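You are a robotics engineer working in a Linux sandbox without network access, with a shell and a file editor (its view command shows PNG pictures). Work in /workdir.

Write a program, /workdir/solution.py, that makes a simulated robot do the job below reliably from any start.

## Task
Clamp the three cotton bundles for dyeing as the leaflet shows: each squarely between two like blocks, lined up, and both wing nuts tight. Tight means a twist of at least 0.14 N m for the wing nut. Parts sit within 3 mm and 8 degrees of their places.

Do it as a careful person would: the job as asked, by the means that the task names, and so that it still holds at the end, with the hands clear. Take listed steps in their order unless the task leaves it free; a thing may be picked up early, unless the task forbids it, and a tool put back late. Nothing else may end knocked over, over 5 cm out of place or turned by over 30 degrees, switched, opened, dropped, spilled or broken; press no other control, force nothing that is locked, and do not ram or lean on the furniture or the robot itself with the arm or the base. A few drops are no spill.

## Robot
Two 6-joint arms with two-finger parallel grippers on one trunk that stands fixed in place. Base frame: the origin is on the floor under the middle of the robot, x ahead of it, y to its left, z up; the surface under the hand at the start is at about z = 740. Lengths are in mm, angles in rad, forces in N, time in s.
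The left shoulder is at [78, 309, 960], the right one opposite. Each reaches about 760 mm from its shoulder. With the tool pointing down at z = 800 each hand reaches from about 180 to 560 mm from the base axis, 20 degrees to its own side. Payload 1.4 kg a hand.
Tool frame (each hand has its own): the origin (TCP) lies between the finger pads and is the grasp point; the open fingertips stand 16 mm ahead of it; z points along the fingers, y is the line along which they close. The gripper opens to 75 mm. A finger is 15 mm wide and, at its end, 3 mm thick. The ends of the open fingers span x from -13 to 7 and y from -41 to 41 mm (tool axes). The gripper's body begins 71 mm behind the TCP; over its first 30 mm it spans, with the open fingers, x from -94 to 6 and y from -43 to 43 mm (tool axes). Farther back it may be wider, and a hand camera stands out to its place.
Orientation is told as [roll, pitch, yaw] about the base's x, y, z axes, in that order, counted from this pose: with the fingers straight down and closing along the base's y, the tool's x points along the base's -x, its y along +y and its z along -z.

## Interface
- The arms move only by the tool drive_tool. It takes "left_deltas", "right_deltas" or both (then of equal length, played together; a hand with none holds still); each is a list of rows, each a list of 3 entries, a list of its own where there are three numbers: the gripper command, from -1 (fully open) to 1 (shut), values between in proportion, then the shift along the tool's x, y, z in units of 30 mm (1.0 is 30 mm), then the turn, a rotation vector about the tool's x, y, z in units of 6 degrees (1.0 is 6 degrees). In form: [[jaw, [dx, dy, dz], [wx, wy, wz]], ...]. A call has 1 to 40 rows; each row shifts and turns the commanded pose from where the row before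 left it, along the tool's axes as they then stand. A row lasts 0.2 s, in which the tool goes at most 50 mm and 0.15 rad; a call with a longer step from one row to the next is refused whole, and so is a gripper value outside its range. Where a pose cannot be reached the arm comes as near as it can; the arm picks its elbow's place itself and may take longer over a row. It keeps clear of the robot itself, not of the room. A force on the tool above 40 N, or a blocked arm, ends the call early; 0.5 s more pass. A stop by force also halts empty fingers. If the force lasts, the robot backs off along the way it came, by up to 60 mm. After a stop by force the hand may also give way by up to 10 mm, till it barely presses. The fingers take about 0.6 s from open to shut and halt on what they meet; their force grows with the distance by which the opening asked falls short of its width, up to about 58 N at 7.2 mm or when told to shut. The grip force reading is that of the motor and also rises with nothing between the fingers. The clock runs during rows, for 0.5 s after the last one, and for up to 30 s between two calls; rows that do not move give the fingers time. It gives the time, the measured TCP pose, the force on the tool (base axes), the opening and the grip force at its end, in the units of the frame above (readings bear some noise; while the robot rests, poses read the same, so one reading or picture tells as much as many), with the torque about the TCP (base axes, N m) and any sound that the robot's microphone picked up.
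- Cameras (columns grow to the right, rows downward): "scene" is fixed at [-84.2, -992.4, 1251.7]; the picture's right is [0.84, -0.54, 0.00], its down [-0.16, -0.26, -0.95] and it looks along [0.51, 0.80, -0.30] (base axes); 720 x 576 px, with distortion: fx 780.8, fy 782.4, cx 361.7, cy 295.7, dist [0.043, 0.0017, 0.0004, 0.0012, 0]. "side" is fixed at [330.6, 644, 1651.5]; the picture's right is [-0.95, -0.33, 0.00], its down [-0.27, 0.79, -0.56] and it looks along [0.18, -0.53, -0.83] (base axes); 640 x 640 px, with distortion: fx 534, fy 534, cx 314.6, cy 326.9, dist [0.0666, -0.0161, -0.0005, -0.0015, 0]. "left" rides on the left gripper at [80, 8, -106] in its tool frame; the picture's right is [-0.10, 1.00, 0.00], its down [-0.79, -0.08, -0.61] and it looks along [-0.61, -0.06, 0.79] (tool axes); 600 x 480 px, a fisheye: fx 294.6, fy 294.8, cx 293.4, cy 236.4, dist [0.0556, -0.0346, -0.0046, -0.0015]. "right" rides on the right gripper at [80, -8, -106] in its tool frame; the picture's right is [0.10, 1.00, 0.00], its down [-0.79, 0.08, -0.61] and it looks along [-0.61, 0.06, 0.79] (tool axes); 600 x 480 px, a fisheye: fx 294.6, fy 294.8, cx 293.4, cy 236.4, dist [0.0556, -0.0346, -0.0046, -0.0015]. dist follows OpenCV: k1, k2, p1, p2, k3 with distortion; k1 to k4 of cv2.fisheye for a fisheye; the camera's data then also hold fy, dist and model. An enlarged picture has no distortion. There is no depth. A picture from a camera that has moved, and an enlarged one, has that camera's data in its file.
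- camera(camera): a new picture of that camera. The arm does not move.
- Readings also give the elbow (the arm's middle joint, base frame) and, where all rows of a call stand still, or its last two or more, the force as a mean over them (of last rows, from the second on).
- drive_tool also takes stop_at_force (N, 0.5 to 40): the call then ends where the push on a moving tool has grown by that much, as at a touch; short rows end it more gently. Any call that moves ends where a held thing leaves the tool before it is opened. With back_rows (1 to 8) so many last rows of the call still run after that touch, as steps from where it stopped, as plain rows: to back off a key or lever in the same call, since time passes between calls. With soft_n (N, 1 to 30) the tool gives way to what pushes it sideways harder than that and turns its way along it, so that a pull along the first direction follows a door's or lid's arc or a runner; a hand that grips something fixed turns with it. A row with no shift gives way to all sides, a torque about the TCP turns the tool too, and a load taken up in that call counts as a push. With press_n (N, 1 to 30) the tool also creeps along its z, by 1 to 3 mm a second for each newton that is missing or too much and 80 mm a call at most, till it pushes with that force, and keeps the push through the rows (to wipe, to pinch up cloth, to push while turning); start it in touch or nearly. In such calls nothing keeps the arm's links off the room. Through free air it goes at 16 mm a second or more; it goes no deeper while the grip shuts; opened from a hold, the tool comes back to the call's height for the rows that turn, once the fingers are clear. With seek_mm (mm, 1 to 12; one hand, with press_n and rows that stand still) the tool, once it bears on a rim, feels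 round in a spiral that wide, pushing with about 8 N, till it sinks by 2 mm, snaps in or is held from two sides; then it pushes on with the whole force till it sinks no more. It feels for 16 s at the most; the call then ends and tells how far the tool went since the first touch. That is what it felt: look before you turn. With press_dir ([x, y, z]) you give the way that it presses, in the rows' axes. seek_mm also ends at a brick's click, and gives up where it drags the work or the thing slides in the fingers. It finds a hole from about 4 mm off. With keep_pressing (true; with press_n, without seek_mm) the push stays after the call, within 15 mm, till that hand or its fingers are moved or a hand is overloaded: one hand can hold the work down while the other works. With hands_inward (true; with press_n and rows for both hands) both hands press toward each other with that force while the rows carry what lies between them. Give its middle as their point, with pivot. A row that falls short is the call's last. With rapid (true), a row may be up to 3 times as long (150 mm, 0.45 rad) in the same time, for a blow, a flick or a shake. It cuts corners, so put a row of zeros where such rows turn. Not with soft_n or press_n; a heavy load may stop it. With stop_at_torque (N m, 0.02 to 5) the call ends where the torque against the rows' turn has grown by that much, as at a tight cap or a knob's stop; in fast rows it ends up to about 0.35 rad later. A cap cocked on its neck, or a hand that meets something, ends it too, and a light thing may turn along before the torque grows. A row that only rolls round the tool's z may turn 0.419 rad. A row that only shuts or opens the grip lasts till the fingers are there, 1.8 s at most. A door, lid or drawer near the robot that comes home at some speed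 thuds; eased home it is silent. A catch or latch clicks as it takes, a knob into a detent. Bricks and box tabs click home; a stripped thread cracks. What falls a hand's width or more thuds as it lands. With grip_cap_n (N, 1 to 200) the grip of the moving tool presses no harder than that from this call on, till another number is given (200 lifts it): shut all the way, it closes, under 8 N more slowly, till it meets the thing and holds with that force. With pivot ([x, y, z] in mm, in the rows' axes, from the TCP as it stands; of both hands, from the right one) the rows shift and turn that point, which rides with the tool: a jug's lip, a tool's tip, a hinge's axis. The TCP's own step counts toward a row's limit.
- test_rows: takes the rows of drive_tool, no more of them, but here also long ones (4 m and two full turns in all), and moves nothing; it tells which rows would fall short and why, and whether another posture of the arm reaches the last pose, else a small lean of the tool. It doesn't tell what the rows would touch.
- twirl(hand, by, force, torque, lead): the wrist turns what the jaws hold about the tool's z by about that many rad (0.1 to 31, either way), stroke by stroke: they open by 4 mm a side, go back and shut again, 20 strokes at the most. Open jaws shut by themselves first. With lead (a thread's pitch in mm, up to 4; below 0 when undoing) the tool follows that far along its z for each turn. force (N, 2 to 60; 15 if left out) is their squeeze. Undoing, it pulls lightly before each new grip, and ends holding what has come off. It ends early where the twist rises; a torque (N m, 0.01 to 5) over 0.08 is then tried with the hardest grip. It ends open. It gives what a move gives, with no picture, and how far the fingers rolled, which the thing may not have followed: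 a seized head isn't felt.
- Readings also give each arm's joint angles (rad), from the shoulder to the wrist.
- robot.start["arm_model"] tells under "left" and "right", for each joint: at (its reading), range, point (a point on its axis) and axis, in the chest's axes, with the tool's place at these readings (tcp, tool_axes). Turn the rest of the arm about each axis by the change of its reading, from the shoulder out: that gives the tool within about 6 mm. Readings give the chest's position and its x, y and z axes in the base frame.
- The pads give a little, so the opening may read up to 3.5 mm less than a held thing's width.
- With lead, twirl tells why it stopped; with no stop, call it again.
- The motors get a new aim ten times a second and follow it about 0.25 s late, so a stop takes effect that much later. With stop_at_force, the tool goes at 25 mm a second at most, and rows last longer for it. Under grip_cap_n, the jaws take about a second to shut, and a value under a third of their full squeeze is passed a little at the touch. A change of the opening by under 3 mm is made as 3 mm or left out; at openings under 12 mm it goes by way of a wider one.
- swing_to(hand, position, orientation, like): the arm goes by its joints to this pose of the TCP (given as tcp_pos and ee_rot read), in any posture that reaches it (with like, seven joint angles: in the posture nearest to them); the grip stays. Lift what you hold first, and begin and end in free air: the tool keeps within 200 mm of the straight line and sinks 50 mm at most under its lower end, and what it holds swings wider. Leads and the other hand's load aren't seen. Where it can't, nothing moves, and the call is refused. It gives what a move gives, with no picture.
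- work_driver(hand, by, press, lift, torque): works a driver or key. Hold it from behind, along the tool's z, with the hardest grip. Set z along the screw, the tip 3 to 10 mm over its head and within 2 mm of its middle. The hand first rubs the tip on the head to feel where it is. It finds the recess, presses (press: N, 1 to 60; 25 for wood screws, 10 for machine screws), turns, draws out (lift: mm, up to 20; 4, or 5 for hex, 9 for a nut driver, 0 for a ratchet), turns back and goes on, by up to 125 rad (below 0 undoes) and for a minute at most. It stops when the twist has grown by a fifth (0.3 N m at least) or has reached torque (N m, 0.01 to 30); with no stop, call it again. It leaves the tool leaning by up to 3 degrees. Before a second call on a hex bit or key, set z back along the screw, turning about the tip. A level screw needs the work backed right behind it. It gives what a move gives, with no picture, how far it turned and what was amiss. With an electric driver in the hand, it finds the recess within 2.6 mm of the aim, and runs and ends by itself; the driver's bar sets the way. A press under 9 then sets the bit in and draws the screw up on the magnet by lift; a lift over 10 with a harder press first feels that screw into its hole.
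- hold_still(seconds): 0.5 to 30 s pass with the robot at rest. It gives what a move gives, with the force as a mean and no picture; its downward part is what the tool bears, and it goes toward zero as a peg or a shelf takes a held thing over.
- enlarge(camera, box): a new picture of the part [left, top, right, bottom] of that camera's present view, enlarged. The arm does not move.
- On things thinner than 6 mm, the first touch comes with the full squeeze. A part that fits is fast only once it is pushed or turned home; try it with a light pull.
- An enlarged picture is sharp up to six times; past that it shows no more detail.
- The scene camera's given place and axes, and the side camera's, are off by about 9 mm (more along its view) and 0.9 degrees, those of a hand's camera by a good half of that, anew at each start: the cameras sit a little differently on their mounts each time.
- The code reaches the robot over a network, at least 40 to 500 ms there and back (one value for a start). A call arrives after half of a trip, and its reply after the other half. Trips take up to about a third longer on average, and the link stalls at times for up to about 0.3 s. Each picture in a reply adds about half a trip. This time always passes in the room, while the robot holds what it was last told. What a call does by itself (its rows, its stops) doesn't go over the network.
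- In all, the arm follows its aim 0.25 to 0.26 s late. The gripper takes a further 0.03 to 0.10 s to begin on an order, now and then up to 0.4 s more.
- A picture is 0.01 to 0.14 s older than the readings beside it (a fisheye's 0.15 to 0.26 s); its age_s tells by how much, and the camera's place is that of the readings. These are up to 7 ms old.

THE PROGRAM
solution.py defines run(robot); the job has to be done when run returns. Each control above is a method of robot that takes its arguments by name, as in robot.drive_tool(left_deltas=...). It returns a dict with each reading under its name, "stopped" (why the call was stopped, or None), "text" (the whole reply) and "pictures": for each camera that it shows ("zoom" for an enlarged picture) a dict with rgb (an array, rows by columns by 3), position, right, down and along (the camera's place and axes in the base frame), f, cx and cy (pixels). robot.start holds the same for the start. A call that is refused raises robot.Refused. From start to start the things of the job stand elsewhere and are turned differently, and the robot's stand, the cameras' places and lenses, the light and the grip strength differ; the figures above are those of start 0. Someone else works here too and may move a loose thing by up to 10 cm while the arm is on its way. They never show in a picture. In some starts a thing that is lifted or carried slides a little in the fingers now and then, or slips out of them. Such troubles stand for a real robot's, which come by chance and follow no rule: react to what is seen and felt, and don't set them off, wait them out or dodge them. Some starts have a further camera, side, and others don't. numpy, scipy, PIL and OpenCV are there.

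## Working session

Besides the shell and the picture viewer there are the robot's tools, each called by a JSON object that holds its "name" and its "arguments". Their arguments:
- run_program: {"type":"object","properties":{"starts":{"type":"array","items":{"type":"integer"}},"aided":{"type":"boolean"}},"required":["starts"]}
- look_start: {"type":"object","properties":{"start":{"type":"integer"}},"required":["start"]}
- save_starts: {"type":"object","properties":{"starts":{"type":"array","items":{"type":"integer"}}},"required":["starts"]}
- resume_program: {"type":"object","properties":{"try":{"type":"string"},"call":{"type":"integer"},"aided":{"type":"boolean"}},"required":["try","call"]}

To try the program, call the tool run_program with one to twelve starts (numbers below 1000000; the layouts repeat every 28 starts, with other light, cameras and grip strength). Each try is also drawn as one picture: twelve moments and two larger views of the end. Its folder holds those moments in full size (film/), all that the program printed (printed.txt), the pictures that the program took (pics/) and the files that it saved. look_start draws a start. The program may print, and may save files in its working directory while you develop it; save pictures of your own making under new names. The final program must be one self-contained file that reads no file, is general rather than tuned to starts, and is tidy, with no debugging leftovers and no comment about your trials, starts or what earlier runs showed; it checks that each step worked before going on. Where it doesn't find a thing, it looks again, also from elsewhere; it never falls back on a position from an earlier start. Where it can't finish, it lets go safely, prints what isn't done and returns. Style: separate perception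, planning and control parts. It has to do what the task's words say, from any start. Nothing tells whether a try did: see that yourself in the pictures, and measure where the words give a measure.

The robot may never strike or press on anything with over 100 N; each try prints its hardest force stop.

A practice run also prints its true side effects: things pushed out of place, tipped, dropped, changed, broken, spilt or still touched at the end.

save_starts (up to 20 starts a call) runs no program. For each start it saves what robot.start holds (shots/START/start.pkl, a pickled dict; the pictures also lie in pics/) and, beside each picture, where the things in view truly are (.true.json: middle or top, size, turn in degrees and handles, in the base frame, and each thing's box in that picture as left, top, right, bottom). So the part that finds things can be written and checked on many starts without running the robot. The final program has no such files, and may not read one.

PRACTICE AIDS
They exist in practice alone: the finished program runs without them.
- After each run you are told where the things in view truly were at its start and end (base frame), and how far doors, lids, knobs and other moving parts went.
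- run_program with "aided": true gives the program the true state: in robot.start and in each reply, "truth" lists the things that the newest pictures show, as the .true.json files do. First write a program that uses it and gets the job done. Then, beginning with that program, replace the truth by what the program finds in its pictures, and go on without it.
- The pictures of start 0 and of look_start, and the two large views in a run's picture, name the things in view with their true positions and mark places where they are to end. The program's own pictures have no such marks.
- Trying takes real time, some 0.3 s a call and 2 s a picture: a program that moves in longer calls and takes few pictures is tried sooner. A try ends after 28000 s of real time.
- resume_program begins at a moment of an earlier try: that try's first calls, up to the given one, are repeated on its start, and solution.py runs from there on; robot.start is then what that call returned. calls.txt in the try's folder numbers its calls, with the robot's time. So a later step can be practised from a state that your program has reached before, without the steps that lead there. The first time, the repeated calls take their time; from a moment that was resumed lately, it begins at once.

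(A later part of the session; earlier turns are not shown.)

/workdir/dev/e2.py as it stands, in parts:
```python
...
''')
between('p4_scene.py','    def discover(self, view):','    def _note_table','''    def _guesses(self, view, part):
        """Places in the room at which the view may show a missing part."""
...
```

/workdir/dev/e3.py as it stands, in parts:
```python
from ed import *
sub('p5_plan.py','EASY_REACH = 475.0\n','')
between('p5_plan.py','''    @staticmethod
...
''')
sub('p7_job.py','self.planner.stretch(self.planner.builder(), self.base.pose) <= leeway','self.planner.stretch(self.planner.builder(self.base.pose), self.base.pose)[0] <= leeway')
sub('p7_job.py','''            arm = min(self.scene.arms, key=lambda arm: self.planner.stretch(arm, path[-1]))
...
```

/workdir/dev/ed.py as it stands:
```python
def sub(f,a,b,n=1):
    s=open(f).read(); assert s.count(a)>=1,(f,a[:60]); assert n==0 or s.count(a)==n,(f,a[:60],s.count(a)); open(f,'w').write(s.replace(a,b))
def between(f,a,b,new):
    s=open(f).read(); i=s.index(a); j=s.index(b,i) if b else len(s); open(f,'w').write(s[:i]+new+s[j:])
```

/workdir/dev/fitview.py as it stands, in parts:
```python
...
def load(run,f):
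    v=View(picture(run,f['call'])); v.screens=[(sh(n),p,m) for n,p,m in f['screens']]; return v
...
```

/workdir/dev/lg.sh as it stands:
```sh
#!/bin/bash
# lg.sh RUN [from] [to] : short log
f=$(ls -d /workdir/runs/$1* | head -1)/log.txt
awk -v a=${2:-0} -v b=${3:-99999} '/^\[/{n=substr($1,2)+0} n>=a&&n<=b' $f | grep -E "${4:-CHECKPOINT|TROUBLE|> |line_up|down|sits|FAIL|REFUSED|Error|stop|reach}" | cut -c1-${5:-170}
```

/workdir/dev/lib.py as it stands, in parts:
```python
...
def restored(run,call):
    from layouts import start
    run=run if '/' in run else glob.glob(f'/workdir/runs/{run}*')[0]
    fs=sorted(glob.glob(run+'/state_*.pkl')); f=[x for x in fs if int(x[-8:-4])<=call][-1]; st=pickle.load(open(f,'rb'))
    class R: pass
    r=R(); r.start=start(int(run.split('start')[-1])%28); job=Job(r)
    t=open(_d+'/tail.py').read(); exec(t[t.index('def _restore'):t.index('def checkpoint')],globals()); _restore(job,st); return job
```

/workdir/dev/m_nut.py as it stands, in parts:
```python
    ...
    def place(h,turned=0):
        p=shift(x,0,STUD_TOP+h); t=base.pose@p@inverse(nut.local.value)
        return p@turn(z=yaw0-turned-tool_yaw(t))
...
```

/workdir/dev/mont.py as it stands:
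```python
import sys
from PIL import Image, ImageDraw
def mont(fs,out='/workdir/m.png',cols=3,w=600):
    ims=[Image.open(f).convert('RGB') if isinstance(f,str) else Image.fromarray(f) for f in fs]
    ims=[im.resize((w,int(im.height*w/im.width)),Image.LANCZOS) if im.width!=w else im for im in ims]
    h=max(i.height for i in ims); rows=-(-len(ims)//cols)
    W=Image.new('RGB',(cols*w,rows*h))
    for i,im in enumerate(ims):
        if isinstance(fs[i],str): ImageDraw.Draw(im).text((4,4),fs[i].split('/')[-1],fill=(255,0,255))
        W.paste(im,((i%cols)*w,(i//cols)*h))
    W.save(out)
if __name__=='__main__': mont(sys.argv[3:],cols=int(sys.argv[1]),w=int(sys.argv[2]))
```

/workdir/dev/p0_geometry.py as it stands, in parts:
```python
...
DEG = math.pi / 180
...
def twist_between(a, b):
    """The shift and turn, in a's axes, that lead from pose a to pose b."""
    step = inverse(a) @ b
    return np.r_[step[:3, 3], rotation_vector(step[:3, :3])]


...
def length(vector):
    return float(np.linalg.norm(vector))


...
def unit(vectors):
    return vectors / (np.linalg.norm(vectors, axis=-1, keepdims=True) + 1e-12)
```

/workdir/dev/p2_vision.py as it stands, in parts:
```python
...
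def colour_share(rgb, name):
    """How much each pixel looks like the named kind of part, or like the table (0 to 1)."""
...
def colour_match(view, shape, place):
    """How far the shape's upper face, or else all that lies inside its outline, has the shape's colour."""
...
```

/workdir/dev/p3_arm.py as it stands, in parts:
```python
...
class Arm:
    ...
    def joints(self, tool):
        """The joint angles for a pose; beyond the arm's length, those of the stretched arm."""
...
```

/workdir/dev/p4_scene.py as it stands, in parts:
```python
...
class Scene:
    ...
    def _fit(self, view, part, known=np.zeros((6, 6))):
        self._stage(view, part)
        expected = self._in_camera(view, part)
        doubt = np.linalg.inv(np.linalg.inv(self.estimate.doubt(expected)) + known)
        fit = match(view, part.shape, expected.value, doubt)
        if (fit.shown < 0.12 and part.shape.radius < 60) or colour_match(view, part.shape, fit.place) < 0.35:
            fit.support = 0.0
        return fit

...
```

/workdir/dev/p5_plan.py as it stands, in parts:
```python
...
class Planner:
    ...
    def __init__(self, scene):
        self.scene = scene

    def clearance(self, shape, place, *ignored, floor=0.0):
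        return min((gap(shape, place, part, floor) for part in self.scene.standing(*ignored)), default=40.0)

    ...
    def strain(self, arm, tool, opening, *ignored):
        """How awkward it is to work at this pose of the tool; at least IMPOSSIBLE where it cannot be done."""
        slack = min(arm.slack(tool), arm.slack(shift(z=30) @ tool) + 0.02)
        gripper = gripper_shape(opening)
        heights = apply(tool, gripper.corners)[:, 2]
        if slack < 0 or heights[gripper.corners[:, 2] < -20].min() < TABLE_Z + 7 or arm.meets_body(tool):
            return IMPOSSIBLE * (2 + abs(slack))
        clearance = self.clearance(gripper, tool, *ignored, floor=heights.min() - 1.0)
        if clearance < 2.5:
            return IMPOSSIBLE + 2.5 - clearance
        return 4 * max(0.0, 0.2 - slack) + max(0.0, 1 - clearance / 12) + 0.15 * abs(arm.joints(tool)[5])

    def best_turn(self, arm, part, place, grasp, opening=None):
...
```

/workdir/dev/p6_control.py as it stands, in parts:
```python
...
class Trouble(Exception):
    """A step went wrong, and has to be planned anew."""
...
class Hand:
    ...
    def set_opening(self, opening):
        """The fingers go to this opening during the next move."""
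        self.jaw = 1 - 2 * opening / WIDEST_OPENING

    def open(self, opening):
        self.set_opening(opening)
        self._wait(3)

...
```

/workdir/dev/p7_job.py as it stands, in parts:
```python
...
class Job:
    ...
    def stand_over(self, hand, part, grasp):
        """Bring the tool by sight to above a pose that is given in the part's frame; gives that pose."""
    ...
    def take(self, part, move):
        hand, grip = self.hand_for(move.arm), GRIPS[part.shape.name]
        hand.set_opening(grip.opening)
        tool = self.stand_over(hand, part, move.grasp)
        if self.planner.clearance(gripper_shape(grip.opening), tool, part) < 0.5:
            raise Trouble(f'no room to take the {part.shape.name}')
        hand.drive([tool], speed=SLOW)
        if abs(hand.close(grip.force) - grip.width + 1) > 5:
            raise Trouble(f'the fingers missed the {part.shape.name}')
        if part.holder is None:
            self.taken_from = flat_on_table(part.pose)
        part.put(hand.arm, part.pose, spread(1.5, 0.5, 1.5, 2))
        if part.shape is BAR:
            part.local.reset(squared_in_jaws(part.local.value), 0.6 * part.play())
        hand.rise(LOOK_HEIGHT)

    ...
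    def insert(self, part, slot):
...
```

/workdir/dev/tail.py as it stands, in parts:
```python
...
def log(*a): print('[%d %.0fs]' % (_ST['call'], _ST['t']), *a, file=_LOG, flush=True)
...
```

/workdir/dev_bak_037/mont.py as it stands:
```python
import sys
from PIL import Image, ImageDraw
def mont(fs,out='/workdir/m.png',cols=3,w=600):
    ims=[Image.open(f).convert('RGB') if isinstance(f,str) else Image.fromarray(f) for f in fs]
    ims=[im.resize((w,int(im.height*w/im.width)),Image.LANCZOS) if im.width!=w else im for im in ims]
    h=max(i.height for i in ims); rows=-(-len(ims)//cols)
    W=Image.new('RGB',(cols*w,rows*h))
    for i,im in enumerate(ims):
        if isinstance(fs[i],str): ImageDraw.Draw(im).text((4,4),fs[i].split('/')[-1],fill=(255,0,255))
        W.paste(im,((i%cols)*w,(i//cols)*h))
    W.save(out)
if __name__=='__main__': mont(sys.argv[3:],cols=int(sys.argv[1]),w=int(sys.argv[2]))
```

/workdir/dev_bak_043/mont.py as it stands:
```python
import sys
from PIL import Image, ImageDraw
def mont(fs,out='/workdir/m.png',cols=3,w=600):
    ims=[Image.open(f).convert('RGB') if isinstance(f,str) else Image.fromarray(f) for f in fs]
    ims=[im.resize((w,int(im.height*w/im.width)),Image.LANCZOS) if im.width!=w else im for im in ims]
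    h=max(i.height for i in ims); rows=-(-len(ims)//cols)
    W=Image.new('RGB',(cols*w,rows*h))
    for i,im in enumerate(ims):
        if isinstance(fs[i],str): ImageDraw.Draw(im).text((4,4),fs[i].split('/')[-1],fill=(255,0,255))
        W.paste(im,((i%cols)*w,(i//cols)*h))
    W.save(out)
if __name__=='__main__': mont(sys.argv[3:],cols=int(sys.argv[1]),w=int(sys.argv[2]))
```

```bash
cd /workdir/dev; export OMP_NUM_THREADS=1 OPENBLAS_NUM_THREADS=1; cat > t_col2.py <<'E'
from lib import *
D=pickle.load(open('/tmp/c1.pkl','rb'))+pickle.load(open('/tmp/c2.pkl','rb'))
import colorsys
for name in ('round','square','triangle','bundle','bar'):
    R=[]
    for run,i,call,s,sup,shown,cols in D:
        if s!=name: continue
        m=max([colour_share(c,name).mean() for c in cols if len(c)],default=1)
        c=np.median(cols[0],axis=0) if len(cols[0]) else np.median(cols[1],axis=0) if len(cols[1]) else np.zeros(3)
        R.append((m,run,i,call,sup,shown,c))
    R.sort(key=lambda r:r[0]); ms=np.array([r[0] for r in R])
    print(name,len(R),'<.35',(ms<.35).sum(),'<.6',(ms<.6).sum())
    seen={}
    for m,run,i,call,sup,shown,c in R:
        if m>0.6: break
        seen[run]=seen.get(run,0)+1
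        if seen[run]<=2 and shown>0.45:
            h,s,v=colorsys.rgb_to_hsv(*c/255); print('   %.2f'%m,run,'#%d c%d'%(i,call),'sup %.2f shown %.2f'%(sup,shown),c.astype(int),'h %.0f s %.2f'%(h*360,s))
E
python t_col2.py
```

```text
round 1984 <.35 1 <.6 1
square 1725 <.35 12 <.6 36
   0.22 046_start39 #366 c235 sup 0.92 shown 1.00 [246 236 193] h 48 s 0.22
   0.25 046_start39 #489 c319 sup 0.91 shown 1.00 [234 225 184] h 49 s 0.21
   0.35 046_start54 #94 c41 sup 0.86 shown 1.00 [220 217 169] h 56 s 0.23
   0.35 046_start54 #97 c41 sup 0.86 shown 1.00 [220 217 169] h 56 s 0.23
   0.36 046_start50 #493 c287 sup 0.81 shown 0.84 [251 253 198] h 62 s 0.22
   0.38 046_start58 #248 c140 sup 0.70 shown 0.75 [218 199 129] h 47 s 0.40
   0.51 045_start36 #521 c306 sup 0.71 shown 0.66 [251 232 140] h 50 s 0.44
   0.52 043_start45 #381 c264 sup 0.82 shown 1.00 [254 233 151] h 48 s 0.40
   0.55 045_start36 #494 c294 sup 0.79 shown 0.78 [254 247 147] h 56 s 0.42
triangle 1779 <.35 0 <.6 16
   0.37 046_start39 #727 c470 sup 0.84 shown 1.00 [180 195 230] h 222 s 0.22
   0.37 046_start39 #409 c265 sup 0.85 shown 1.00 [185 201 238] h 222 s 0.22
   0.41 045_start48 #237 c144 sup 0.91 shown 0.64 [134 161 201] h 216 s 0.33
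   0.50 045_start40 #96 c60 sup 0.78 shown 1.00 [182 187 214] h 231 s 0.15
   0.56 045_start40 #102 c65 sup 0.78 shown 1.00 [183 192 226] h 228 s 0.19
   0.57 046_start58 #81 c30 sup 0.88 shown 0.87 [176 194 234] h 222 s 0.25
   0.57 043_start45 #382 c264 sup 0.79 shown 1.00 [146 170 220] h 221 s 0.34
   0.60 045_start31 #117 c58 sup 0.81 shown 0.81 [140 160 187] h 215 s 0.25
bundle 5664 <.35 6 <.6 69
   0.22 043_start43 #614 c395 sup 0.71 shown 0.71 [79 71 63] h 32 s 0.20
   0.38 045_start46 #335 c209 sup 0.87 shown 0.57 [157 148 128] h 40 s 0.18
   0.40 045_start46 #340 c212 sup 0.84 shown 0.75 [172 162 141] h 41 s 0.18
   0.46 045_start53 #297 c200 sup 0.82 shown 0.72 [111 102  90] h 36 s 0.18
   0.49 046_start44 #217 c129 sup 0.87 shown 0.74 [67 67 59] h 62 s 0.13
   0.49 046_start44 #238 c138 sup 0.87 shown 0.74 [68 68 61] h 59 s 0.11
   0.51 046_start50 #196 c108 sup 0.78 shown 0.49 [73 79 73] h 118 s 0.07
   0.59 045_start53 #871 c464 sup 0.83 shown 0.52 [168 157 140] h 36 s 0.16
   0.59 045_start52 #602 c416 sup 0.83 shown 0.47 [115 116 117] h 195 s 0.01
bar 3457 <.35 11 <.6 109
   0.19 045_start48 #496 c314 sup 0.77 shown 0.51 [164 155 140] h 36 s 0.15
   0.20 045_start48 #494 c313 sup 0.77 shown 0.65 [173 168 156] h 42 s 0.10
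   0.44 045_start55 #365 c181 sup 0.52 shown 1.00 [222 200 154] h 41 s 0.31
   0.44 045_start55 #75 c30 sup 0.51 shown 1.00 [208 188 144] h 41 s 0.31
   0.55 045_start52 #577 c393 sup 0.92 shown 0.49 [163 149 138] h 26 s 0.16
```

```bash
cd /workdir/dev; export OMP_NUM_THREADS=1 OPENBLAS_NUM_THREADS=1; cat > /tmp/e.py <<'E'
import sys; sys.path.insert(0,'/workdir/dev')
from ed import *
sub('p4_scene.py','''        if (fit.shown < 0.12 and part.shape.radius < 60) or colour_match(view, part.shape, fit.place) < 0.35:
            fit.support = 0.0
''','''        if fit.shown < 0.12 and part.shape.radius < 60:
            fit.support = 0.0
        elif colour_match(view, part.shape, fit.place) < 0.35:
            fit.support -= 0.22          # glare can wash a colour out, so very clear edges still count
''')
sub('p5_plan.py','''        self.scene = scene

''','''        self.scene = scene
        self.failed_grasps = []          # poses of the tool; the next attempt comes from another side

''')
sub('p5_plan.py','''        return 4 * max(0.0, 0.2 - slack) + max(0.0, 1 - clearance / 12) + 0.15 * abs(arm.joints(tool)[5])
''','''        failures = sum(length(twist_between(tool, failed) * (1, 1, 1, 50, 50, 50)) < 30 for failed in self.failed_grasps)
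        return 4 * max(0.0, 0.2 - slack) + max(0.0, 1 - clearance / 12) + 0.15 * abs(arm.joints(tool)[5]) + failures
''')
sub('p7_job.py','''        hand.set_opening(grip.opening)
        tool = self.stand_over(hand, part, move.grasp)
''','''        self.planner.failed_grasps.append(part.pose @ move.grasp)
        hand.set_opening(grip.opening)
        tool = self.stand_over(hand, part, move.grasp)
''')
sub('p7_job.py','''            raise Trouble(f'the fingers missed the {part.shape.name}')
        if part.holder is None:
''','''            raise Trouble(f'the fingers missed the {part.shape.name}')
        self.planner.failed_grasps.pop()
        if part.holder is None:
''')
E
python /tmp/e.py; grep -h VERDICT ../runs/046_start66/log.txt; ./lg.sh 046_start66 0 9999 'sits upper|down|true ' | tail -32; cat bias.py
```

```text
[411 647s] VERDICT ro(-1 -1|0) sq(-1 -0|0) tr(-1 1|-0) bu(-0 -0|0) bu(-1 -0|0) bu(1 1|0) ro(1 0|-0) sq(-2 1|0) tr(-1 1|-0)
[471 741s] VERDICT ro(-1 -1|0) sq(-1 -0|0) tr(-1 1|-0) bu(-0 -0|0) bu(-1 -0|0) bu(1 1|0) ro(0 1|-0) sq(-2 1|0) tr(-1 1|-0) ba(-1 -0|0)
[502 784s] VERDICT ro(-1 1|0) sq(-1 1|0) tr(-0 2|-0) bu(0 1|0) bu(-1 1|0) bu(1 2|0) ro(1 1|-0) sq(-1 2|0) tr(-1 2|-0) ba(-1 1|0) nu(-0 0|832)
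[529 824s] VERDICT ro(-0 1|0) sq(-1 1|-1) tr(-0 0|-1) bu(-0 1|-1) bu(-1 1|-1) bu(1 0|-1) ro(1 1|0) sq(-0 1|-1) tr(-1 1|-1) ba(-1 1|-1) nu(-0 1|832) nu(-1 -1|832)
[678 1148s] VERDICT ro(-0 -0|-0) sq(-0 0|1) tr(0 2|-0) bu(1 0|1) bu(-1 1|0) bu(1 1|0) ro(2 1|-0) sq(-0 1|0) tr(-1 2|-0) ba(-0 0|0) nu(0 -1|826) nu(-0 1|832)
[804 1445s] VERDICT ro(1 0|-0) sq(-1 1|0) tr(0 2|-0) bu(0 2|0) bu(-1 1|0) bu(1 2|0) ro(2 2|-0) sq(-0 3|-1) tr(-0 3|-0) ba(-1 1|0) nu(0 -1|826) nu(1 0|826)
[738 1335s]   measure #919 bar 9 OK sup 0.95 shown 0.09 d 121 (0.1 0.7 -1.2|0.0 0.0 0.2) onbase est (-0.7 0.3 63.8 yaw -179.9 tilt 0.3) true (-0.2 1.4 64.0 yaw -0.0 tilt 
[738 1335s]   measure #921 nut 11 OK sup 0.79 shown 1.00 d 147 (-0.2 0.6 0.7|0.0 -0.0 0.3) onbase est (130.1 -0.1 77.8 yaw -100.9 tilt 0.2) true (129.6 -0.2 78.0 yaw -101
[759 1373s]   measure #922 bar 9 OK sup 1.00 shown 0.12 d 120 (1.0 -0.6 0.7|0.4 0.0 -0.7) onbase est (-0.7 0.3 63.8 yaw -179.9 tilt 0.3) true (-0.8 0.6 64.0 yaw -0.0 tilt
[759 1373s]   measure #924 nut 11 OK sup 0.79 shown 1.00 d 148 (-0.6 -0.0 -0.6|-0.0 -0.0 0.1) onbase est (130.1 -0.1 77.3 yaw 77.0 tilt 0.2) true (129.3 -0.2 77.0 yaw 77.
[779 1409s]   measure #925 bar 9 OK sup 0.96 shown 0.09 d 121 (-0.1 0.6 0.3|0.2 0.0 0.1) onbase est (-0.7 0.3 63.8 yaw -179.9 tilt 0.3) true (-0.8 0.6 64.0 yaw -0.0 tilt 
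[779 1409s]   measure #927 nut 11 OK sup 0.81 shown 1.00 d 149 (0.4 -0.6 -0.7|-0.0 0.0 0.0) onbase est (130.1 -0.1 76.8 yaw -102.3 tilt 0.2) true (130.1 -0.8 77.0 yaw -10
[787 1422s]   measure #928 bar 9 OK sup 0.97 shown 0.11 d 183 (0.9 -1.9 1.1|-0.6 0.1 0.1) onbase est (-0.7 0.3 63.8 yaw -179.9 tilt 0.3) true (-0.8 0.6 64.0 yaw -0.0 tilt
[787 1422s]   measure #930 nut 11 OK sup 0.86 shown 0.87 d 147 (0.1 0.4 -0.4|-0.1 -0.4 -0.4) onbase est (130.1 -0.1 76.5 yaw -161.4 tilt 0.2) true (129.8 0.6 77.0 yaw -16
[789 1424s]   measure #931 bar 9 OK sup 0.96 shown 0.10 d 186 (1.0 -1.5 0.8|-0.4 0.1 -0.2) onbase est (-0.7 0.3 63.8 yaw -179.9 tilt 0.3) true (-0.8 0.6 64.0 yaw -0.0 til
[789 1424s]   measure #933 nut 11 OK sup 0.87 shown 0.87 d 147 (0.0 0.6 -0.5|0.2 0.1 1.8) onbase est (130.1 -0.1 76.5 yaw -162.8 tilt 0.2) true (130.7 0.1 76.0 yaw -164.0
[791 1426s]   measure #934 bar 9 OK sup 0.97 shown 0.10 d 190 (-0.8 0.6 -0.2|0.2 0.0 0.3) onbase est (-0.7 0.3 63.8 yaw -179.9 tilt 0.3) true (-0.8 0.6 64.0 yaw -0.0 tilt
[791 1426s]   measure #936 nut 11 OK sup 0.88 shown 0.87 d 147 (0.3 0.6 -0.3|-0.2 0.1 -1.1) onbase est (130.1 -0.1 76.6 yaw -166.3 tilt 0.2) true (130.7 0.1 77.0 yaw -167
[793 1429s]   measure #937 bar 9 OK sup 0.93 shown 0.10 d 193 (0.8 -0.1 0.4|-0.1 -0.1 0.2) onbase est (-0.7 0.3 63.8 yaw -179.9 tilt 0.3) true (-0.8 0.6 64.0 yaw -0.0 til
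[793 1429s]   measure #939 nut 11 OK sup 0.86 shown 0.87 d 147 (0.3 1.0 -0.9|0.2 0.0 0.2) onbase est (130.1 -0.1 76.5 yaw -168.7 tilt 0.2) true (130.7 0.1 77.0 yaw -170.0
[795 1431s]   measure #940 bar 9 OK sup 0.93 shown 0.11 d 197 (-1.5 0.9 0.5|-0.1 -0.1 0.4) onbase est (-0.7 0.3 63.8 yaw -179.9 tilt 0.3) true (-0.8 0.6 64.0 yaw -0.0 til
[795 1431s]   measure #942 nut 11 OK sup 0.87 shown 0.87 d 147 (0.3 0.9 -0.6|0.3 0.0 -0.3) onbase est (130.1 -0.1 76.5 yaw -171.6 tilt 0.2) true (130.7 0.1 76.0 yaw -172.
[797 1434s]   measure #943 bar 9 OK sup 0.98 shown 0.10 d 201 (-0.1 -0.3 -0.2|0.1 0.0 -0.1) onbase est (-0.7 0.3 63.8 yaw -179.9 tilt 0.3) true (-0.8 0.6 64.0 yaw -0.0 ti
[797 1434s]   measure #945 nut 11 OK sup 0.87 shown 0.87 d 147 (0.3 0.5 -0.3|-0.0 -0.1 -1.3) onbase est (130.1 -0.1 76.6 yaw -175.9 tilt 0.2) true (130.7 0.1 76.0 yaw -17
[799 1436s]   measure #946 bar 9 OK sup 0.91 shown 0.10 d 204 (-0.1 0.9 0.5|-0.1 -0.1 0.5) onbase est (-0.7 0.3 63.7 yaw -179.9 tilt 0.3) true (-0.8 0.6 64.0 yaw -0.0 til
[799 1436s]   measure #948 nut 11 OK sup 0.88 shown 0.87 d 147 (0.3 1.0 -0.8|0.2 0.1 0.5) onbase est (130.0 -0.1 76.5 yaw -178.0 tilt 0.1) true (130.7 0.1 76.0 yaw -178.0
[804 1445s] true lower round block [0.5 0.3 0. ] est (-0.6 -0.2 -0.1|-0.1 0.0 -0.0)
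[804 1445s] true lower square block [-0.8  0.6  0. ] est (-0.4 0.1 0.2|0.1 -0.0 0.0)
[804 1445s] true lower triangle block [0.  1.6 0. ] est (-0.7 -0.1 -0.2|0.1 -0.0 -0.1)
[804 1445s] true bundle on the round block [0.3 1.7 0. ] est (-0.1 -0.1 0.4|0.6 0.7 -0.4)
[804 1445s] true bundle on the square block [-0.8  0.6  0. ] est (-0.6 -0.1 0.4|-0.1 -0.0 -0.1)
[804 1445s] true bundle on the triangle block [1.2 2.1 0. ] est (1.5 0.0 0.0|0.9 -0.1 -0.3)
[804 1445s] true upper round block [1.7 2.  0. ] est (-0.1 0.7 -0.3|-0.3 -0.7 -0.1)
[804 1445s] true upper square block [-0.5  2.8  0. ] est (-0.8 -0.7 0.1|-0.3 -0.2 -0.6)
[804 1445s] true upper triangle block [-0.2  3.   0. ] est (-0.2 0.5 0.0|-0.0 0.1 -0.3)
[804 1445s] true bar [-0.8  0.6  0. ] est (0.7 -0.3 -0.3|-0.3 0.1 0.1)
[804 1445s] true wing nut by the round blocks [ 0.2 -0.6  0.3] est (0.1 -0.1 0.0|-0.1 -0.0 24.3)
[804 1445s] true wing nut by the triangle blocks [0.7 0.1 0.3] est (-0.0 0.1 0.5|-0.1 -0.0 2.0)
"""bias.py RUNS: true errors per slot, radial (+ = away from the left root) and tangential, per verdict stage"""
from fitview import *
A={}
for run in sorted(sum([glob.glob(f'/workdir/runs/{r}*') for r in sys.argv[1:]],[])):
    if not os.path.exists(run+'/truths.pkl'): continue
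    TT=pickle.load(open(run+'/truths.pkl','rb'))
    if len(TT)<6: continue
    TT=[TT[0],TT[1],TT[-3],TT[-2],TT[-1]]
    for k,(c,T) in enumerate(TT):
        g=lambda n:[t for t in T if n in t['name'].split()]
        cen=lambda t:np.array(t['centre'],float)-6.25*('triangle' in t['name'])*heading((t['yaw']+90)*DEG)
        b=g('base')[0]; lo=[min(g(n),key=lambda t:t['centre'][2]) for n in('round','square','triangle')]
        B=level_pose(*b['centre'][:2],TABLE_Z,b['yaw']*DEG)
        r=unit(B[:2,3]-(60,300)); t_=np.array([-r[1],r[0]]); row=[]
        for s in leaflet_slots()[:10]:
            d=min((cen(t)-apply(B@s.place,(0,0,s.shape.height/2)) for t in g(s.shape.name)),key=length)[:2]
            row.append((d@r,d@t_) if length(d)<10 else (np.nan,np.nan))
        A.setdefault(k,[]).append(row)
import warnings; warnings.simplefilter('ignore')
for k,n in enumerate(['before bar','after bar','nuts on','nut 1 tight','end']):
    a=np.array(A[k]); print(n,len(a)); print('  rad mean',np.nanmean(a[:,:,0],0),'sd',np.nanstd(a[:,:,0],0)); print('  tan mean',np.nanmean(a[:,:,1],0),'sd',np.nanstd(a[:,:,1],0))
```

```bash
cd /workdir/dev; export OMP_NUM_THREADS=1 OPENBLAS_NUM_THREADS=1; python bias.py 046; python bias.py 045; for r in ../runs/046_*; do echo $r; grep -h VERDICT $r/log.txt | sed -n '1p;$p' | cut -d' ' -f4-; done
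```

```text
before bar 11
  rad mean [ 0.02 -0.17  0.09  0.01 -0.12  0.22 -0.84 -0.45 -0.47   nan] sd [0.7  0.64 0.49 0.64 0.62 0.63 0.75 0.47 0.64  nan]
  tan mean [ 0.04 -0.52 -0.64 -0.38 -0.33 -0.23 -0.51 -0.71 -0.51   nan] sd [0.66 0.45 0.67 0.68 0.56 0.57 0.6  0.58 0.48  nan]
after bar 11
  rad mean [-0.07 -0.1  -0.08 -0.08 -0.17  0.12 -0.93 -0.54 -0.55  0.26] sd [0.8  0.62 0.62 0.71 0.66 0.71 0.72 0.38 0.5  0.37]
  tan mean [ 0.   -0.69 -0.66 -0.41 -0.44 -0.36 -0.63 -0.75 -0.5  -0.22] sd [0.65 0.47 0.61 0.69 0.4  0.55 0.45 0.61 0.32 0.75]
nuts on 11
  rad mean [ 0.02 -0.17 -0.2   0.16 -0.25 -0.08 -0.86 -0.63 -0.79 -0.04] sd [0.65 0.49 0.49 0.55 0.62 0.67 0.72 0.61 0.68 0.26]
  tan mean [ 0.15 -0.35 -0.26 -0.14 -0.04 -0.02 -0.3  -0.56 -0.36  0.08] sd [0.73 0.5  0.56 0.7  0.61 0.74 0.43 0.54 0.41 0.86]
nut 1 tight 11
  rad mean [ 0.07 -0.22 -0.31 -0.04  0.   -0.07 -0.68 -0.53 -0.67  0.07] sd [0.62 0.49 0.58 0.66 0.29 0.82 0.88 0.47 0.56 0.27]
  tan mean [ 0.19 -0.29 -0.22  0.13 -0.18 -0.03 -0.12 -0.53 -0.44  0.12] sd [0.44 0.6  0.8  0.62 0.78 0.73 0.81 0.7  0.68 0.8 ]
end 11
  rad mean [-0.12 -0.21 -0.29 -0.18  0.1  -0.4  -0.88 -0.48 -0.97 -0.25] sd [0.61 0.45 0.84 0.79 0.8  0.9  0.95 0.76 0.83 0.57]
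  tan mean [ 0.22 -0.37 -0.47 -0.17 -0.15 -0.15 -0.38 -0.61 -0.45 -0.15] sd [0.37 0.4  0.53 0.98 0.65 0.93 0.71 0.6  0.83 0.64]
before bar 7
  rad mean [ 0.08  0.04  0.05 -0.1   0.28  0.25 -0.15 -0.19 -0.42   nan] sd [0.74 0.15 0.29 1.01 0.56 0.78 0.85 0.64 0.72  nan]
  tan mean [-0.12 -0.53  0.15  0.4  -0.36  0.01 -0.23 -0.57 -0.35   nan] sd [0.66 0.64 0.86 0.58 0.87 0.81 0.73 0.62 0.5   nan]
after bar 7
  rad mean [ 0.08  0.09  0.05  0.09  0.28  0.25 -0.15 -0.13 -0.42  0.55] sd [0.74 0.19 0.29 0.87 0.56 0.78 0.85 0.55 0.72 0.38]
  tan mean [-0.12 -0.67  0.15  0.32 -0.36  0.01 -0.23 -0.7  -0.35  0.49] sd [0.66 0.61 0.86 0.43 0.87 0.81 0.73 0.44 0.5  0.68]
nuts on 7
  rad mean [-0.13  0.02 -0.34 -0.25  0.17 -0.15 -0.45 -0.22 -0.68  0.33] sd [0.29 0.45 0.58 0.92 0.56 1.01 0.86 0.62 0.55 0.31]
  tan mean [ 0.06 -0.24  0.17  0.68  0.24  0.23  0.14 -0.23  0.15  0.59] sd [0.49 0.56 0.81 0.76 0.86 0.62 0.76 0.48 0.17 0.77]
nut 1 tight 7
  rad mean [-0.19 -0.37 -0.55 -0.4   0.14 -0.35 -0.55 -0.79 -0.75 -0.25] sd [0.82 0.44 0.92 0.97 0.47 0.69 0.28 0.78 0.43 0.59]
  tan mean [-0.23 -0.34 -0.08  0.33  0.05  0.13 -0.39 -0.44 -0.19  0.01] sd [0.6  0.36 0.66 0.46 0.69 0.68 0.65 0.85 0.65 0.55]
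end 7
  rad mean [-0.17 -0.26 -0.68 -0.43  0.04 -0.48 -0.76 -0.86 -1.02 -0.56] sd [0.56 0.35 0.4  0.61 0.83 0.88 0.64 0.72 0.83 0.59]
  tan mean [-0.26 -0.44  0.02  0.12 -0.33  0.04 -0.47 -0.68  0.12  0.19] sd [0.68 0.78 0.63 0.78 0.87 0.7  0.9  1.   0.95 0.76]
../runs/046_start33
ro(-0 -1|0) sq(0 -1|0) tr(1 1|0) bu(0 -0|0) bu(1 0|0) bu(0 1|1) ro(0 -0|0) sq(0 -1|1) tr(1 -0|0)
ro(-0 -0|0) sq(0 -1|-1) tr(1 -1|-1) bu(-1 1|-1) bu(1 1|-1) bu(-0 -1|0) ro(1 0|-0) sq(0 -1|0) tr(0 -2|-1) ba(0 -1|0) nu(0 1|826) nu(-0 -1|826)
../runs/046_start35
ro(1 1|0) sq(-0 1|-0) tr(-1 0|-0) bu(-0 1|0) bu(-0 1|-0) bu(-1 -0|0) ro(-0 2|-0) sq(-0 1|-1) tr(-1 1|-0)
ro(0 -1|0) sq(-0 0|0) tr(-0 -0|0) bu(0 -0|0) bu(0 -1|0) bu(-1 -0|0) ro(0 -0|0) sq(-1 -0|0) tr(-1 1|0) ba(1 0|0) nu(-0 -2|826) nu(0 1|826)
../runs/046_start37
ro(0 1|0) sq(-1 -1|-1) tr(-1 -1|0) bu(0 -1|-1) bu(0 -0|0) bu(0 -1|-1) ro(-0 1|0) sq(-1 0|-1) tr(-1 1|0)
ro(1 1|-0) sq(0 -0|-1) tr(-0 -1|0) bu(-0 -1|-1) bu(1 -1|0) bu(1 -1|-1) ro(0 2|-0) sq(0 -0|-1) tr(-1 1|0) ba(0 -0|-1) nu(0 2|826) nu(-0 -2|826)
../runs/046_start39
ro(-0 1|-0) sq(-0 -1|-1) tr(-1 -1|0) bu(-0 1|-1) bu(0 0|-1) bu(-1 -0|0) ro(-0 -0|-0)
ro(-0 1|-0) sq(-0 -1|-1) tr(-1 -1|0) bu(-0 1|-1) bu(0 0|-1) bu(-1 -0|0) ro(-0 -0|-0)
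../runs/046_start41
ro(0 -1|-0) sq(1 -1|-0) tr(0 -1|-0) bu(-1 -1|-0) bu(1 -1|0) bu(-0 1|-0) ro(-0 -1|-0) sq(0 0|0) tr(0 -1|-0)
ro(0 1|-0) sq(1 -1|-0) tr(0 -1|-0) bu(-1 1|-1) bu(1 0|0) bu(-1 1|0) ro(-0 -0|-0) sq(1 1|0) tr(0 -1|-1) ba(-0 0|-0) nu(0 1|826) nu(0 -0|826)
../runs/046_start44
ro(-1 -0|0) sq(0 0|0) tr(-1 0|0) bu(0 -0|0) bu(-1 0|0) bu(-0 0|0) ro(0 -0|0) sq(1 -0|0) tr(-0 1|-0)
ro(-1 -0|-0) sq(-0 -1|0) tr(-1 -1|-1) bu(0 -0|-1) bu(-0 -1|0) bu(-1 -1|0) ro(0 -1|0) sq(1 -1|0) tr(-1 -1|-0) ba(0 0|0) nu(-0 1|826) nu(0 -1|826)
../runs/046_start49
ro(-1 1|-0) sq(-0 0|-1) tr(-1 -1|0) bu(0 1|-1) bu(-0 0|0) bu(1 -0|0) ro(1 -0|-0) sq(-0 0|0) tr(0 -1|0)
ro(-1 -0|-0) sq(-0 -1|-0) tr(-1 -1|-0) bu(0 -0|-1) bu(-0 0|0) bu(1 -1|0) ro(1 -2|-0) sq(-0 -1|0) tr(-0 -2|0) ba(1 -1|0) nu(-0 0|826) nu(0 -1|826)
../runs/046_start50
ro(-1 -0|0) sq(-1 -0|0) tr(-1 -0|-0) bu(0 0|0) bu(-0 1|0) bu(-1 -0|0) ro(-1 2|-0) sq(-1 1|-1) tr(-1 1|-0)
ro(0 0|0) sq(0 0|0) tr(-0 0|0) bu(1 0|-1) bu(1 1|0) bu(-0 -0|-1) ro(-0 2|-0) sq(-0 1|-1) tr(1 1|0) ba(1 1|0) nu(-0 1|826) nu(1 1|826)
../runs/046_start54
ro(-0 0|0) sq(1 -1|0) tr(0 1|0) bu(1 1|0) bu(-0 -0|0) bu(0 -0|-1) ro(1 1|-0) sq(1 1|0) tr(0 1|0)
ro(0 1|-0) sq(0 -0|0) tr(0 2|0) bu(1 1|0) bu(-1 1|0) bu(1 1|-1) ro(1 1|-0) sq(1 1|0) tr(0 2|0) ba(-1 1|0) nu(-0 1|826) nu(0 1|826)
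../runs/046_start55
ro(-1 -1|-0) sq(-0 1|0) tr(-1 -0|-0) bu(-0 0|0) bu(-0 1|0) bu(0 -0|-1) ro(-1 1|-0) sq(-0 1|-1) tr(-1 1|-0)
ro(-0 0|0) sq(0 0|0) tr(-1 -1|-1) bu(0 2|-1) bu(1 0|0) bu(2 1|-1) ro(-0 0|-0) sq(0 0|-1) tr(1 1|-0) ba(0 0|0) nu(-1 1|826) nu(-1 -0|826)
../runs/046_start58
ro(-0 0|-0) sq(-1 0|0) tr(-1 -0|-1) bu(-2 1|0) bu(-1 0|0) bu(-1 -0|-1) ro(0 1|-0) sq(0 1|0) tr(-0 -0|-1)
ro(0 1|0) sq(-1 0|0) tr(-0 0|-0) bu(-1 1|0) bu(0 1|0) bu(-0 1|0) ro(1 2|-0) sq(0 1|0) tr(-0 1|-0) ba(0 1|0) nu(0 -0|826) nu(-0 0|826)
../runs/046_start66
ro(-1 -1|0) sq(-1 -0|0) tr(-1 1|-0) bu(-0 -0|0) bu(-1 -0|0) bu(1 1|0) ro(1 0|-0) sq(-2 1|0) tr(-1 1|-0)
ro(1 0|-0) sq(-1 1|0) tr(0 2|-0) bu(0 2|0) bu(-1 1|0) bu(1 2|0) ro(2 2|-0) sq(-0 3|-1) tr(-0 3|-0) ba(-1 1|0) nu(0 -1|826) nu(1 0|826)
```

```bash
cd /workdir/dev; export OMP_NUM_THREADS=1 OPENBLAS_NUM_THREADS=1; cat > bias2.py <<'E'
from fitview import *
import re
A=[];S=[];Dn=[];Z=[]
for run in sorted(sum([glob.glob(f'/workdir/runs/{r}*') for r in sys.argv[1:]],[])):
    L=open(run+'/log.txt').read().split('\n')
    c=[int(l[1:].split()[0]) for l in L if 'CHECKPOINT fill bar' in l]
    if not c: continue
    job=restored(run,c[0]); B=job.base.pose
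    r=unit(B[:2,3]-(60,300)); t_=np.array([-r[1],r[0]])
    rt=lambda d:((B[:2,:2]@d[:2])@r,(B[:2,:2]@d[:2])@t_)
    A.append([rt(s.part.local.value[:3,3]-s.place[:3,3]) for s in job.slots[:9]])
    Z.append([(s.part.local.value[:3,3]-s.place[:3,3])[2] for s in job.slots[:9]])
    print(os.path.basename(run),[sum('sits '+s.label in l for l in L) for s in job.slots[:9]],'r=%.0f az %.0f'%(length(B[:2,3]-(60,300)),math.atan2(r[1],r[0])/DEG))
a=np.array(A); print('rad',a[:,:,0].mean(0),a[:,:,0].std(0)); print('tan',a[:,:,1].mean(0),a[:,:,1].std(0)); print('z',np.mean(Z,0))
E
python bias2.py 045 046
```

```text
045_start31 [1, 1, 1, 1, 1, 1, 2, 2, 1] r=377 az -1
045_start36 [1, 1, 1, 1, 1, 2, 2, 1, 1] r=370 az -43
045_start40 [1, 1, 1, 1, 1, 1, 1, 1, 1] r=423 az -16
045_start46 [1, 1, 1, 2, 2, 1, 2, 2, 2] r=413 az -24
045_start48 [1, 1, 1, 1, 1, 1, 1, 1, 1] r=375 az -42
045_start52 [1, 1, 1, 1, 1, 1, 1, 1, 1] r=365 az -11
045_start53 [1, 1, 1, 1, 1, 1, 2, 4, 2] r=404 az -23
046_start33 [1, 1, 1, 1, 1, 1, 1, 2, 1] r=353 az -32
046_start35 [1, 1, 1, 1, 1, 1, 1, 4, 1] r=387 az -12
046_start37 [1, 1, 1, 1, 1, 1, 2, 2, 1] r=329 az -17
046_start41 [1, 1, 1, 1, 1, 1, 2, 2, 1] r=340 az 0
046_start44 [1, 1, 1, 1, 1, 1, 1, 1, 2] r=377 az -23
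046_start49 [1, 1, 1, 1, 1, 1, 2, 1, 1] r=315 az -18
046_start50 [1, 1, 1, 1, 1, 1, 2, 1, 1] r=395 az -9
046_start54 [1, 1, 1, 1, 1, 1, 1, 1, 1] r=347 az 12
046_start55 [1, 1, 1, 1, 1, 1, 4, 1, 1] r=438 az -22
046_start58 [1, 1, 1, 1, 1, 1, 1, 1, 1] r=364 az -27
046_start66 [1, 1, 1, 1, 1, 1, 2, 2, 1] r=377 az 1
rad [ 0.    0.    0.   -0.01  0.15  0.22 -0.31 -0.24 -0.21] [0.   0.   0.   0.56 0.4  0.59 0.45 0.36 0.28]
tan [ 0.    0.    0.    0.2  -0.12 -0.03 -0.22 -0.39 -0.06] [0.   0.   0.   0.57 0.42 0.74 0.38 0.39 0.4 ]
z [ 0.    0.    0.    0.41  0.35  0.25 -0.03  0.04  0.  ]
```

```bash
cd /workdir/dev; cat p1_shapes.py
```

```text
# ======================================================================================
# Shapes
# ======================================================================================

class Solid:
    """A convex body with sample points along its edges; a bevel takes so much off the sharp ones."""

    def __init__(self, vertices, spacing=2.5, bevel=0.0):
        self.vertices = np.asarray(vertices, float)
        hull = ConvexHull(self.vertices)
        self.planes = np.unique(hull.equations.round(5), axis=0)
        points, tangents, normals = [], [], []
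        for face, (corners, neighbours) in enumerate(zip(hull.simplices, hull.neighbors)):
            for k, other in enumerate(neighbours):
                pair = hull.equations[[face, other], :3]
                if other < face or pair[0] @ pair[1] > 0.99999:
                    continue
                a, b = self.vertices[np.delete(corners, k)]
                count = max(1, round(length(b - a) / spacing))
                points += [a + (b - a) * (i + 0.5) / count for i in range(count)]
                tangents += [unit(b - a)] * count
                normals += [pair] * count
        self.points, self.tangents, self.normals = map(np.array, (points, tangents, normals))
        self.sharp = (self.normals[:, 0] * self.normals[:, 1]).sum(1) < 0.75
        self.points -= bevel * unit(self.normals.sum(1)) * self.sharp[:, None]

    def keep_edges(self, kept):
        self.points, self.tangents, self.normals, self.sharp = (
            rows[kept] for rows in (self.points, self.tangents, self.normals, self.sharp))

    def distance(self, points):
        """About how far the points lie outside; negative inside."""
        return (points @ self.planes[:, :3].T + self.planes[:, 3]).max(-1)

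    def hides(self, eye, points, margin):
        """Which of the lines of sight from the eye to the points pass through the body."""
        at_eye = self.planes[:, :3] @ eye + self.planes[:, 3] - margin
        slope = (points - eye) @ self.planes[:, :3].T
        cross = -at_eye / np.where(np.abs(slope) < 1e-9, 1e-9, slope)
        enter = np.where(slope < 0, cross, 0).max(1)
        leave = np.where(slope >= 0, cross, 1).min(1)
        return enter < np.minimum(leave, 1)


def polygon(corners, radius, centre=(0, 0), phase=0.0):
    angles = phase + np.arange(corners) * 2 * math.pi / corners
    return np.c_[np.cos(angles), np.sin(angles)] * radius + centre


def circle(radius, centre=(0, 0), corners=32):
    return polygon(corners, radius * (1 + 4 / corners ** 2), centre)


def rectangle(x, y, centre=(0, 0)):
    return np.array([(x, y), (-x, y), (-x, -y), (x, -y)]) / 2 + centre


def triangle(side, centre=(0, 0)):
    return polygon(3, side / math.sqrt(3), centre, math.pi / 2)


def loft(lower, bottom, upper, top, spacing=2.5, bevel=0.0):
    return Solid([(*corner, bottom) for corner in lower] + [(*corner, top) for corner in upper], spacing, bevel)


def prism(outline, bottom, top, spacing=2.5, bevel=0.0):
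    return loft(outline, bottom, outline, top, spacing, bevel)


def rim(outline, z, spacing=2.5):
    """Rows of point and tangent along the rim of a recess in an upper face."""
    solid = prism(outline, z - 5, z, spacing)
    return np.c_[solid.points, solid.tangents][solid.points[:, 2] > z - 1e-6]


@dataclass(eq=False)
class Shape:
    """A kind of thing.  A part's origin is the middle of its underside."""
    name: str
    solids: list
    symmetry: float = 2 * math.pi        # the least turn about z that leaves it alike
    rims: list = field(default_factory=list)
    rods: list = field(default_factory=list)        # upright steel: x, y, bottom, top, radius
    coloured: int = 1                    # so many of the solids have the thing's own colour
    outline_only: bool = False           # the edges between its own faces cannot be made out

    def __post_init__(self):
        self.bodies = self.solids + [prism(circle(r, (x, y), 8), bottom, top) for x, y, bottom, top, r in self.rods]
        self.corners = np.vstack([body.vertices for body in self.bodies])
        self.points = np.vstack([body.points for body in self.bodies])
        self.height = float(self.corners[:, 2].max())
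        self.radius = float(np.linalg.norm(self.corners[:, :2], axis=1).max())

    def edges(self, eye):
        """Rows for the edges seen from the eye: point, tangent, way out of the outline, rod's radius."""
        rows = [np.c_[points, np.zeros((len(points), 4))] for points in self.rims]
        for index, solid in enumerate(self.solids):
            facing = np.einsum('nk,nfk->nf', unit(eye - solid.points), solid.normals)
            outline = (facing > 0).sum(1) == 1
            outward = solid.normals.sum(1) * outline[:, None] * (index < self.coloured)
            seen = outline | (solid.sharp & (facing.min(1) > 0.08) & (not self.outline_only))
            rows.append(np.c_[solid.points, solid.tangents, outward, np.zeros(len(seen))][seen])
        rows = np.vstack(rows)
        if len(self.bodies) > 1:
            rows = rows[~self.hides(eye, rows[:, :3])]
        rods = [(x, y, z, 0, 0, 1, 0, 0, 0, r) for x, y, bottom, top, r in self.rods
                for z in np.arange(bottom + 5, top - 3, 2.0)]
        return np.vstack([rows, np.reshape(rods, (-1, 10))])

    def likenesses(self):
        """Turns about z that leave the shape alike; eighteen for a round one."""
        step = max(self.symmetry, math.pi / 9)
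        return [turn(z=k * step) for k in range(round(2 * math.pi / step))]

    def turned_like(self, place, wanted):
        """The shape at this place, under the pose that is turned most nearly like the wanted one."""
        angle = yaw_of(inverse(place) @ wanted)
        return place @ turn(z=angle - wrap(angle, self.symmetry))

    def hides(self, eye, points, margin=-0.2):
        return np.any([body.hides(eye, points, margin) for body in self.bodies], axis=0)

    def distance(self, points):
        return np.min([body.distance(points) for body in self.bodies], axis=0)


BOARD_TOP, POCKET_FLOOR, STUD_TOP = 16.0, 12.0, 87.5
STUDS = (-130.0, 130.0)
POCKETS = {'round': (-76.0, 0.0), 'square': (0.0, 0.0), 'triangle': (76.0, -4.0)}
WING = [(4.8, 1.15), (12.55, 4.8), (18.0, 11.6), (18.0, 14.6), (14.95, 19.35), (10.05, 18.6), (4.8, 7.85)]
BAR_TOP, HUB_TOP, THREAD_PITCH = 76.0, 10.0, 1.0


def stud_end(x):
    """What stands out of the bar."""
    shank = prism(circle(2.85, (x, 0), 20), BAR_TOP, STUD_TOP - 1.8, 1.2)
    shank.keep_edges(np.abs(shank.tangents[:, 2]) > 0.5)
    tip = loft(circle(2.85, (x, 0), 20), STUD_TOP - 1.8, circle(1.95, (x, 0), 20), STUD_TOP)
    tip.keep_edges(tip.points[:, 2] > STUD_TOP - 1.5)
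    return [shank, tip]


BASE = Shape(
    'base',
    [prism(rectangle(300, 72), 1, BOARD_TOP, 4)] + stud_end(STUDS[0]) + stud_end(STUDS[1]),
    rims=[rim(circle(19.6, POCKETS['round']), BOARD_TOP),
          rim(rectangle(34.4, 34.4, POCKETS['square']), BOARD_TOP, 3),
          rim(triangle(45.6, POCKETS['triangle']), BOARD_TOP, 3)],
    rods=[(x, 0, BOARD_TOP, BAR_TOP, 2.9) for x in STUDS])
BLOCKS = [Shape('round', [prism(circle(18.85, corners=48), 0, 16, bevel=0.3)], DEG),
          Shape('square', [prism(rectangle(33.6, 33.6), 0, 16, bevel=0.4)], math.pi / 2),
          Shape('triangle', [prism(triangle(43.3), 0, 16, bevel=0.5)], 2 * math.pi / 3)]
BUNDLE = Shape('bundle', [prism(rectangle(52, 52), 0, 20, bevel=0.5)], math.pi / 2, outline_only=True)
BAR = Shape('bar', [prism(rectangle(300, 40), 0, 12, 3, bevel=0.45)], math.pi,
            [rim(circle(3.7, (x, 0), 20), 12) for x in STUDS])
NUT = Shape(
    'nut',
    [loft(circle(9.5), 1.4, circle(8.85), 2.05, 1.8), loft(circle(6.4, corners=24), 2.1, circle(5.88, corners=24), HUB_TOP, 1.6)]
    + [Solid([(side * x, y, z) for x, z in WING for y in (-1.55, 1.55)], 1.6) for side in (-1, 1)],
    math.pi, [rim(circle(3.32), HUB_TOP)], coloured=0)

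# Cuts through a finger in the tool's frame: z, back x, front x, thickness.
FINGER = [(16.0, -6.5, 6.5, 2.5), (-12.8, -31.8, 7.8, 6.3), (-51.0, -65.0, 9.0, 21.3)]
FINGER_ROOT = [(-12.8, -38.0, 7.8, 6.3), (-42.0, -96.0, 9.0, 20.0), (-70.0, -96.0, 9.0, 26.0)]
WIDEST_OPENING = 75
PALM = Shape('palm', [prism(rectangle(107, 130, (-42.5, 0)), -102, -58, 12)])
WRIST_AND_CAMERA = [prism(rectangle(90, 80, (-44, 0)), -200, -102, 20), prism(rectangle(30, 46, (86, 0)), -127, -94, 10)]


def finger_solids(opening, cuts, spacing):
    return [Solid([(x, side * (opening / 2 + y), z) for z, back, front, thickness in pair
                   for x in (back, front) for y in (0, thickness)], spacing)
            for side in (-1, 1) for pair in zip(cuts, cuts[1:])]


@functools.lru_cache(maxsize=None)
def finger_shape(opening):
    """Both fingers as the hand's camera sees them, in the tool's frame."""
    solids = finger_solids(opening, FINGER, 2.5)
    for solid in solids:
        solid.keep_edges(np.abs(solid.points[:, 2] - FINGER[1][0]) > 0.1)
    return Shape('finger', solids, coloured=len(solids), outline_only=True)


@functools.lru_cache(maxsize=None)
def gripper_shape(opening):
    """The room that the whole hand takes, in the tool's frame."""
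    fingers = finger_solids(opening, FINGER[:2], 7) + finger_solids(opening, FINGER_ROOT, 14)
    return Shape('gripper', fingers + PALM.solids + WRIST_AND_CAMERA)
```

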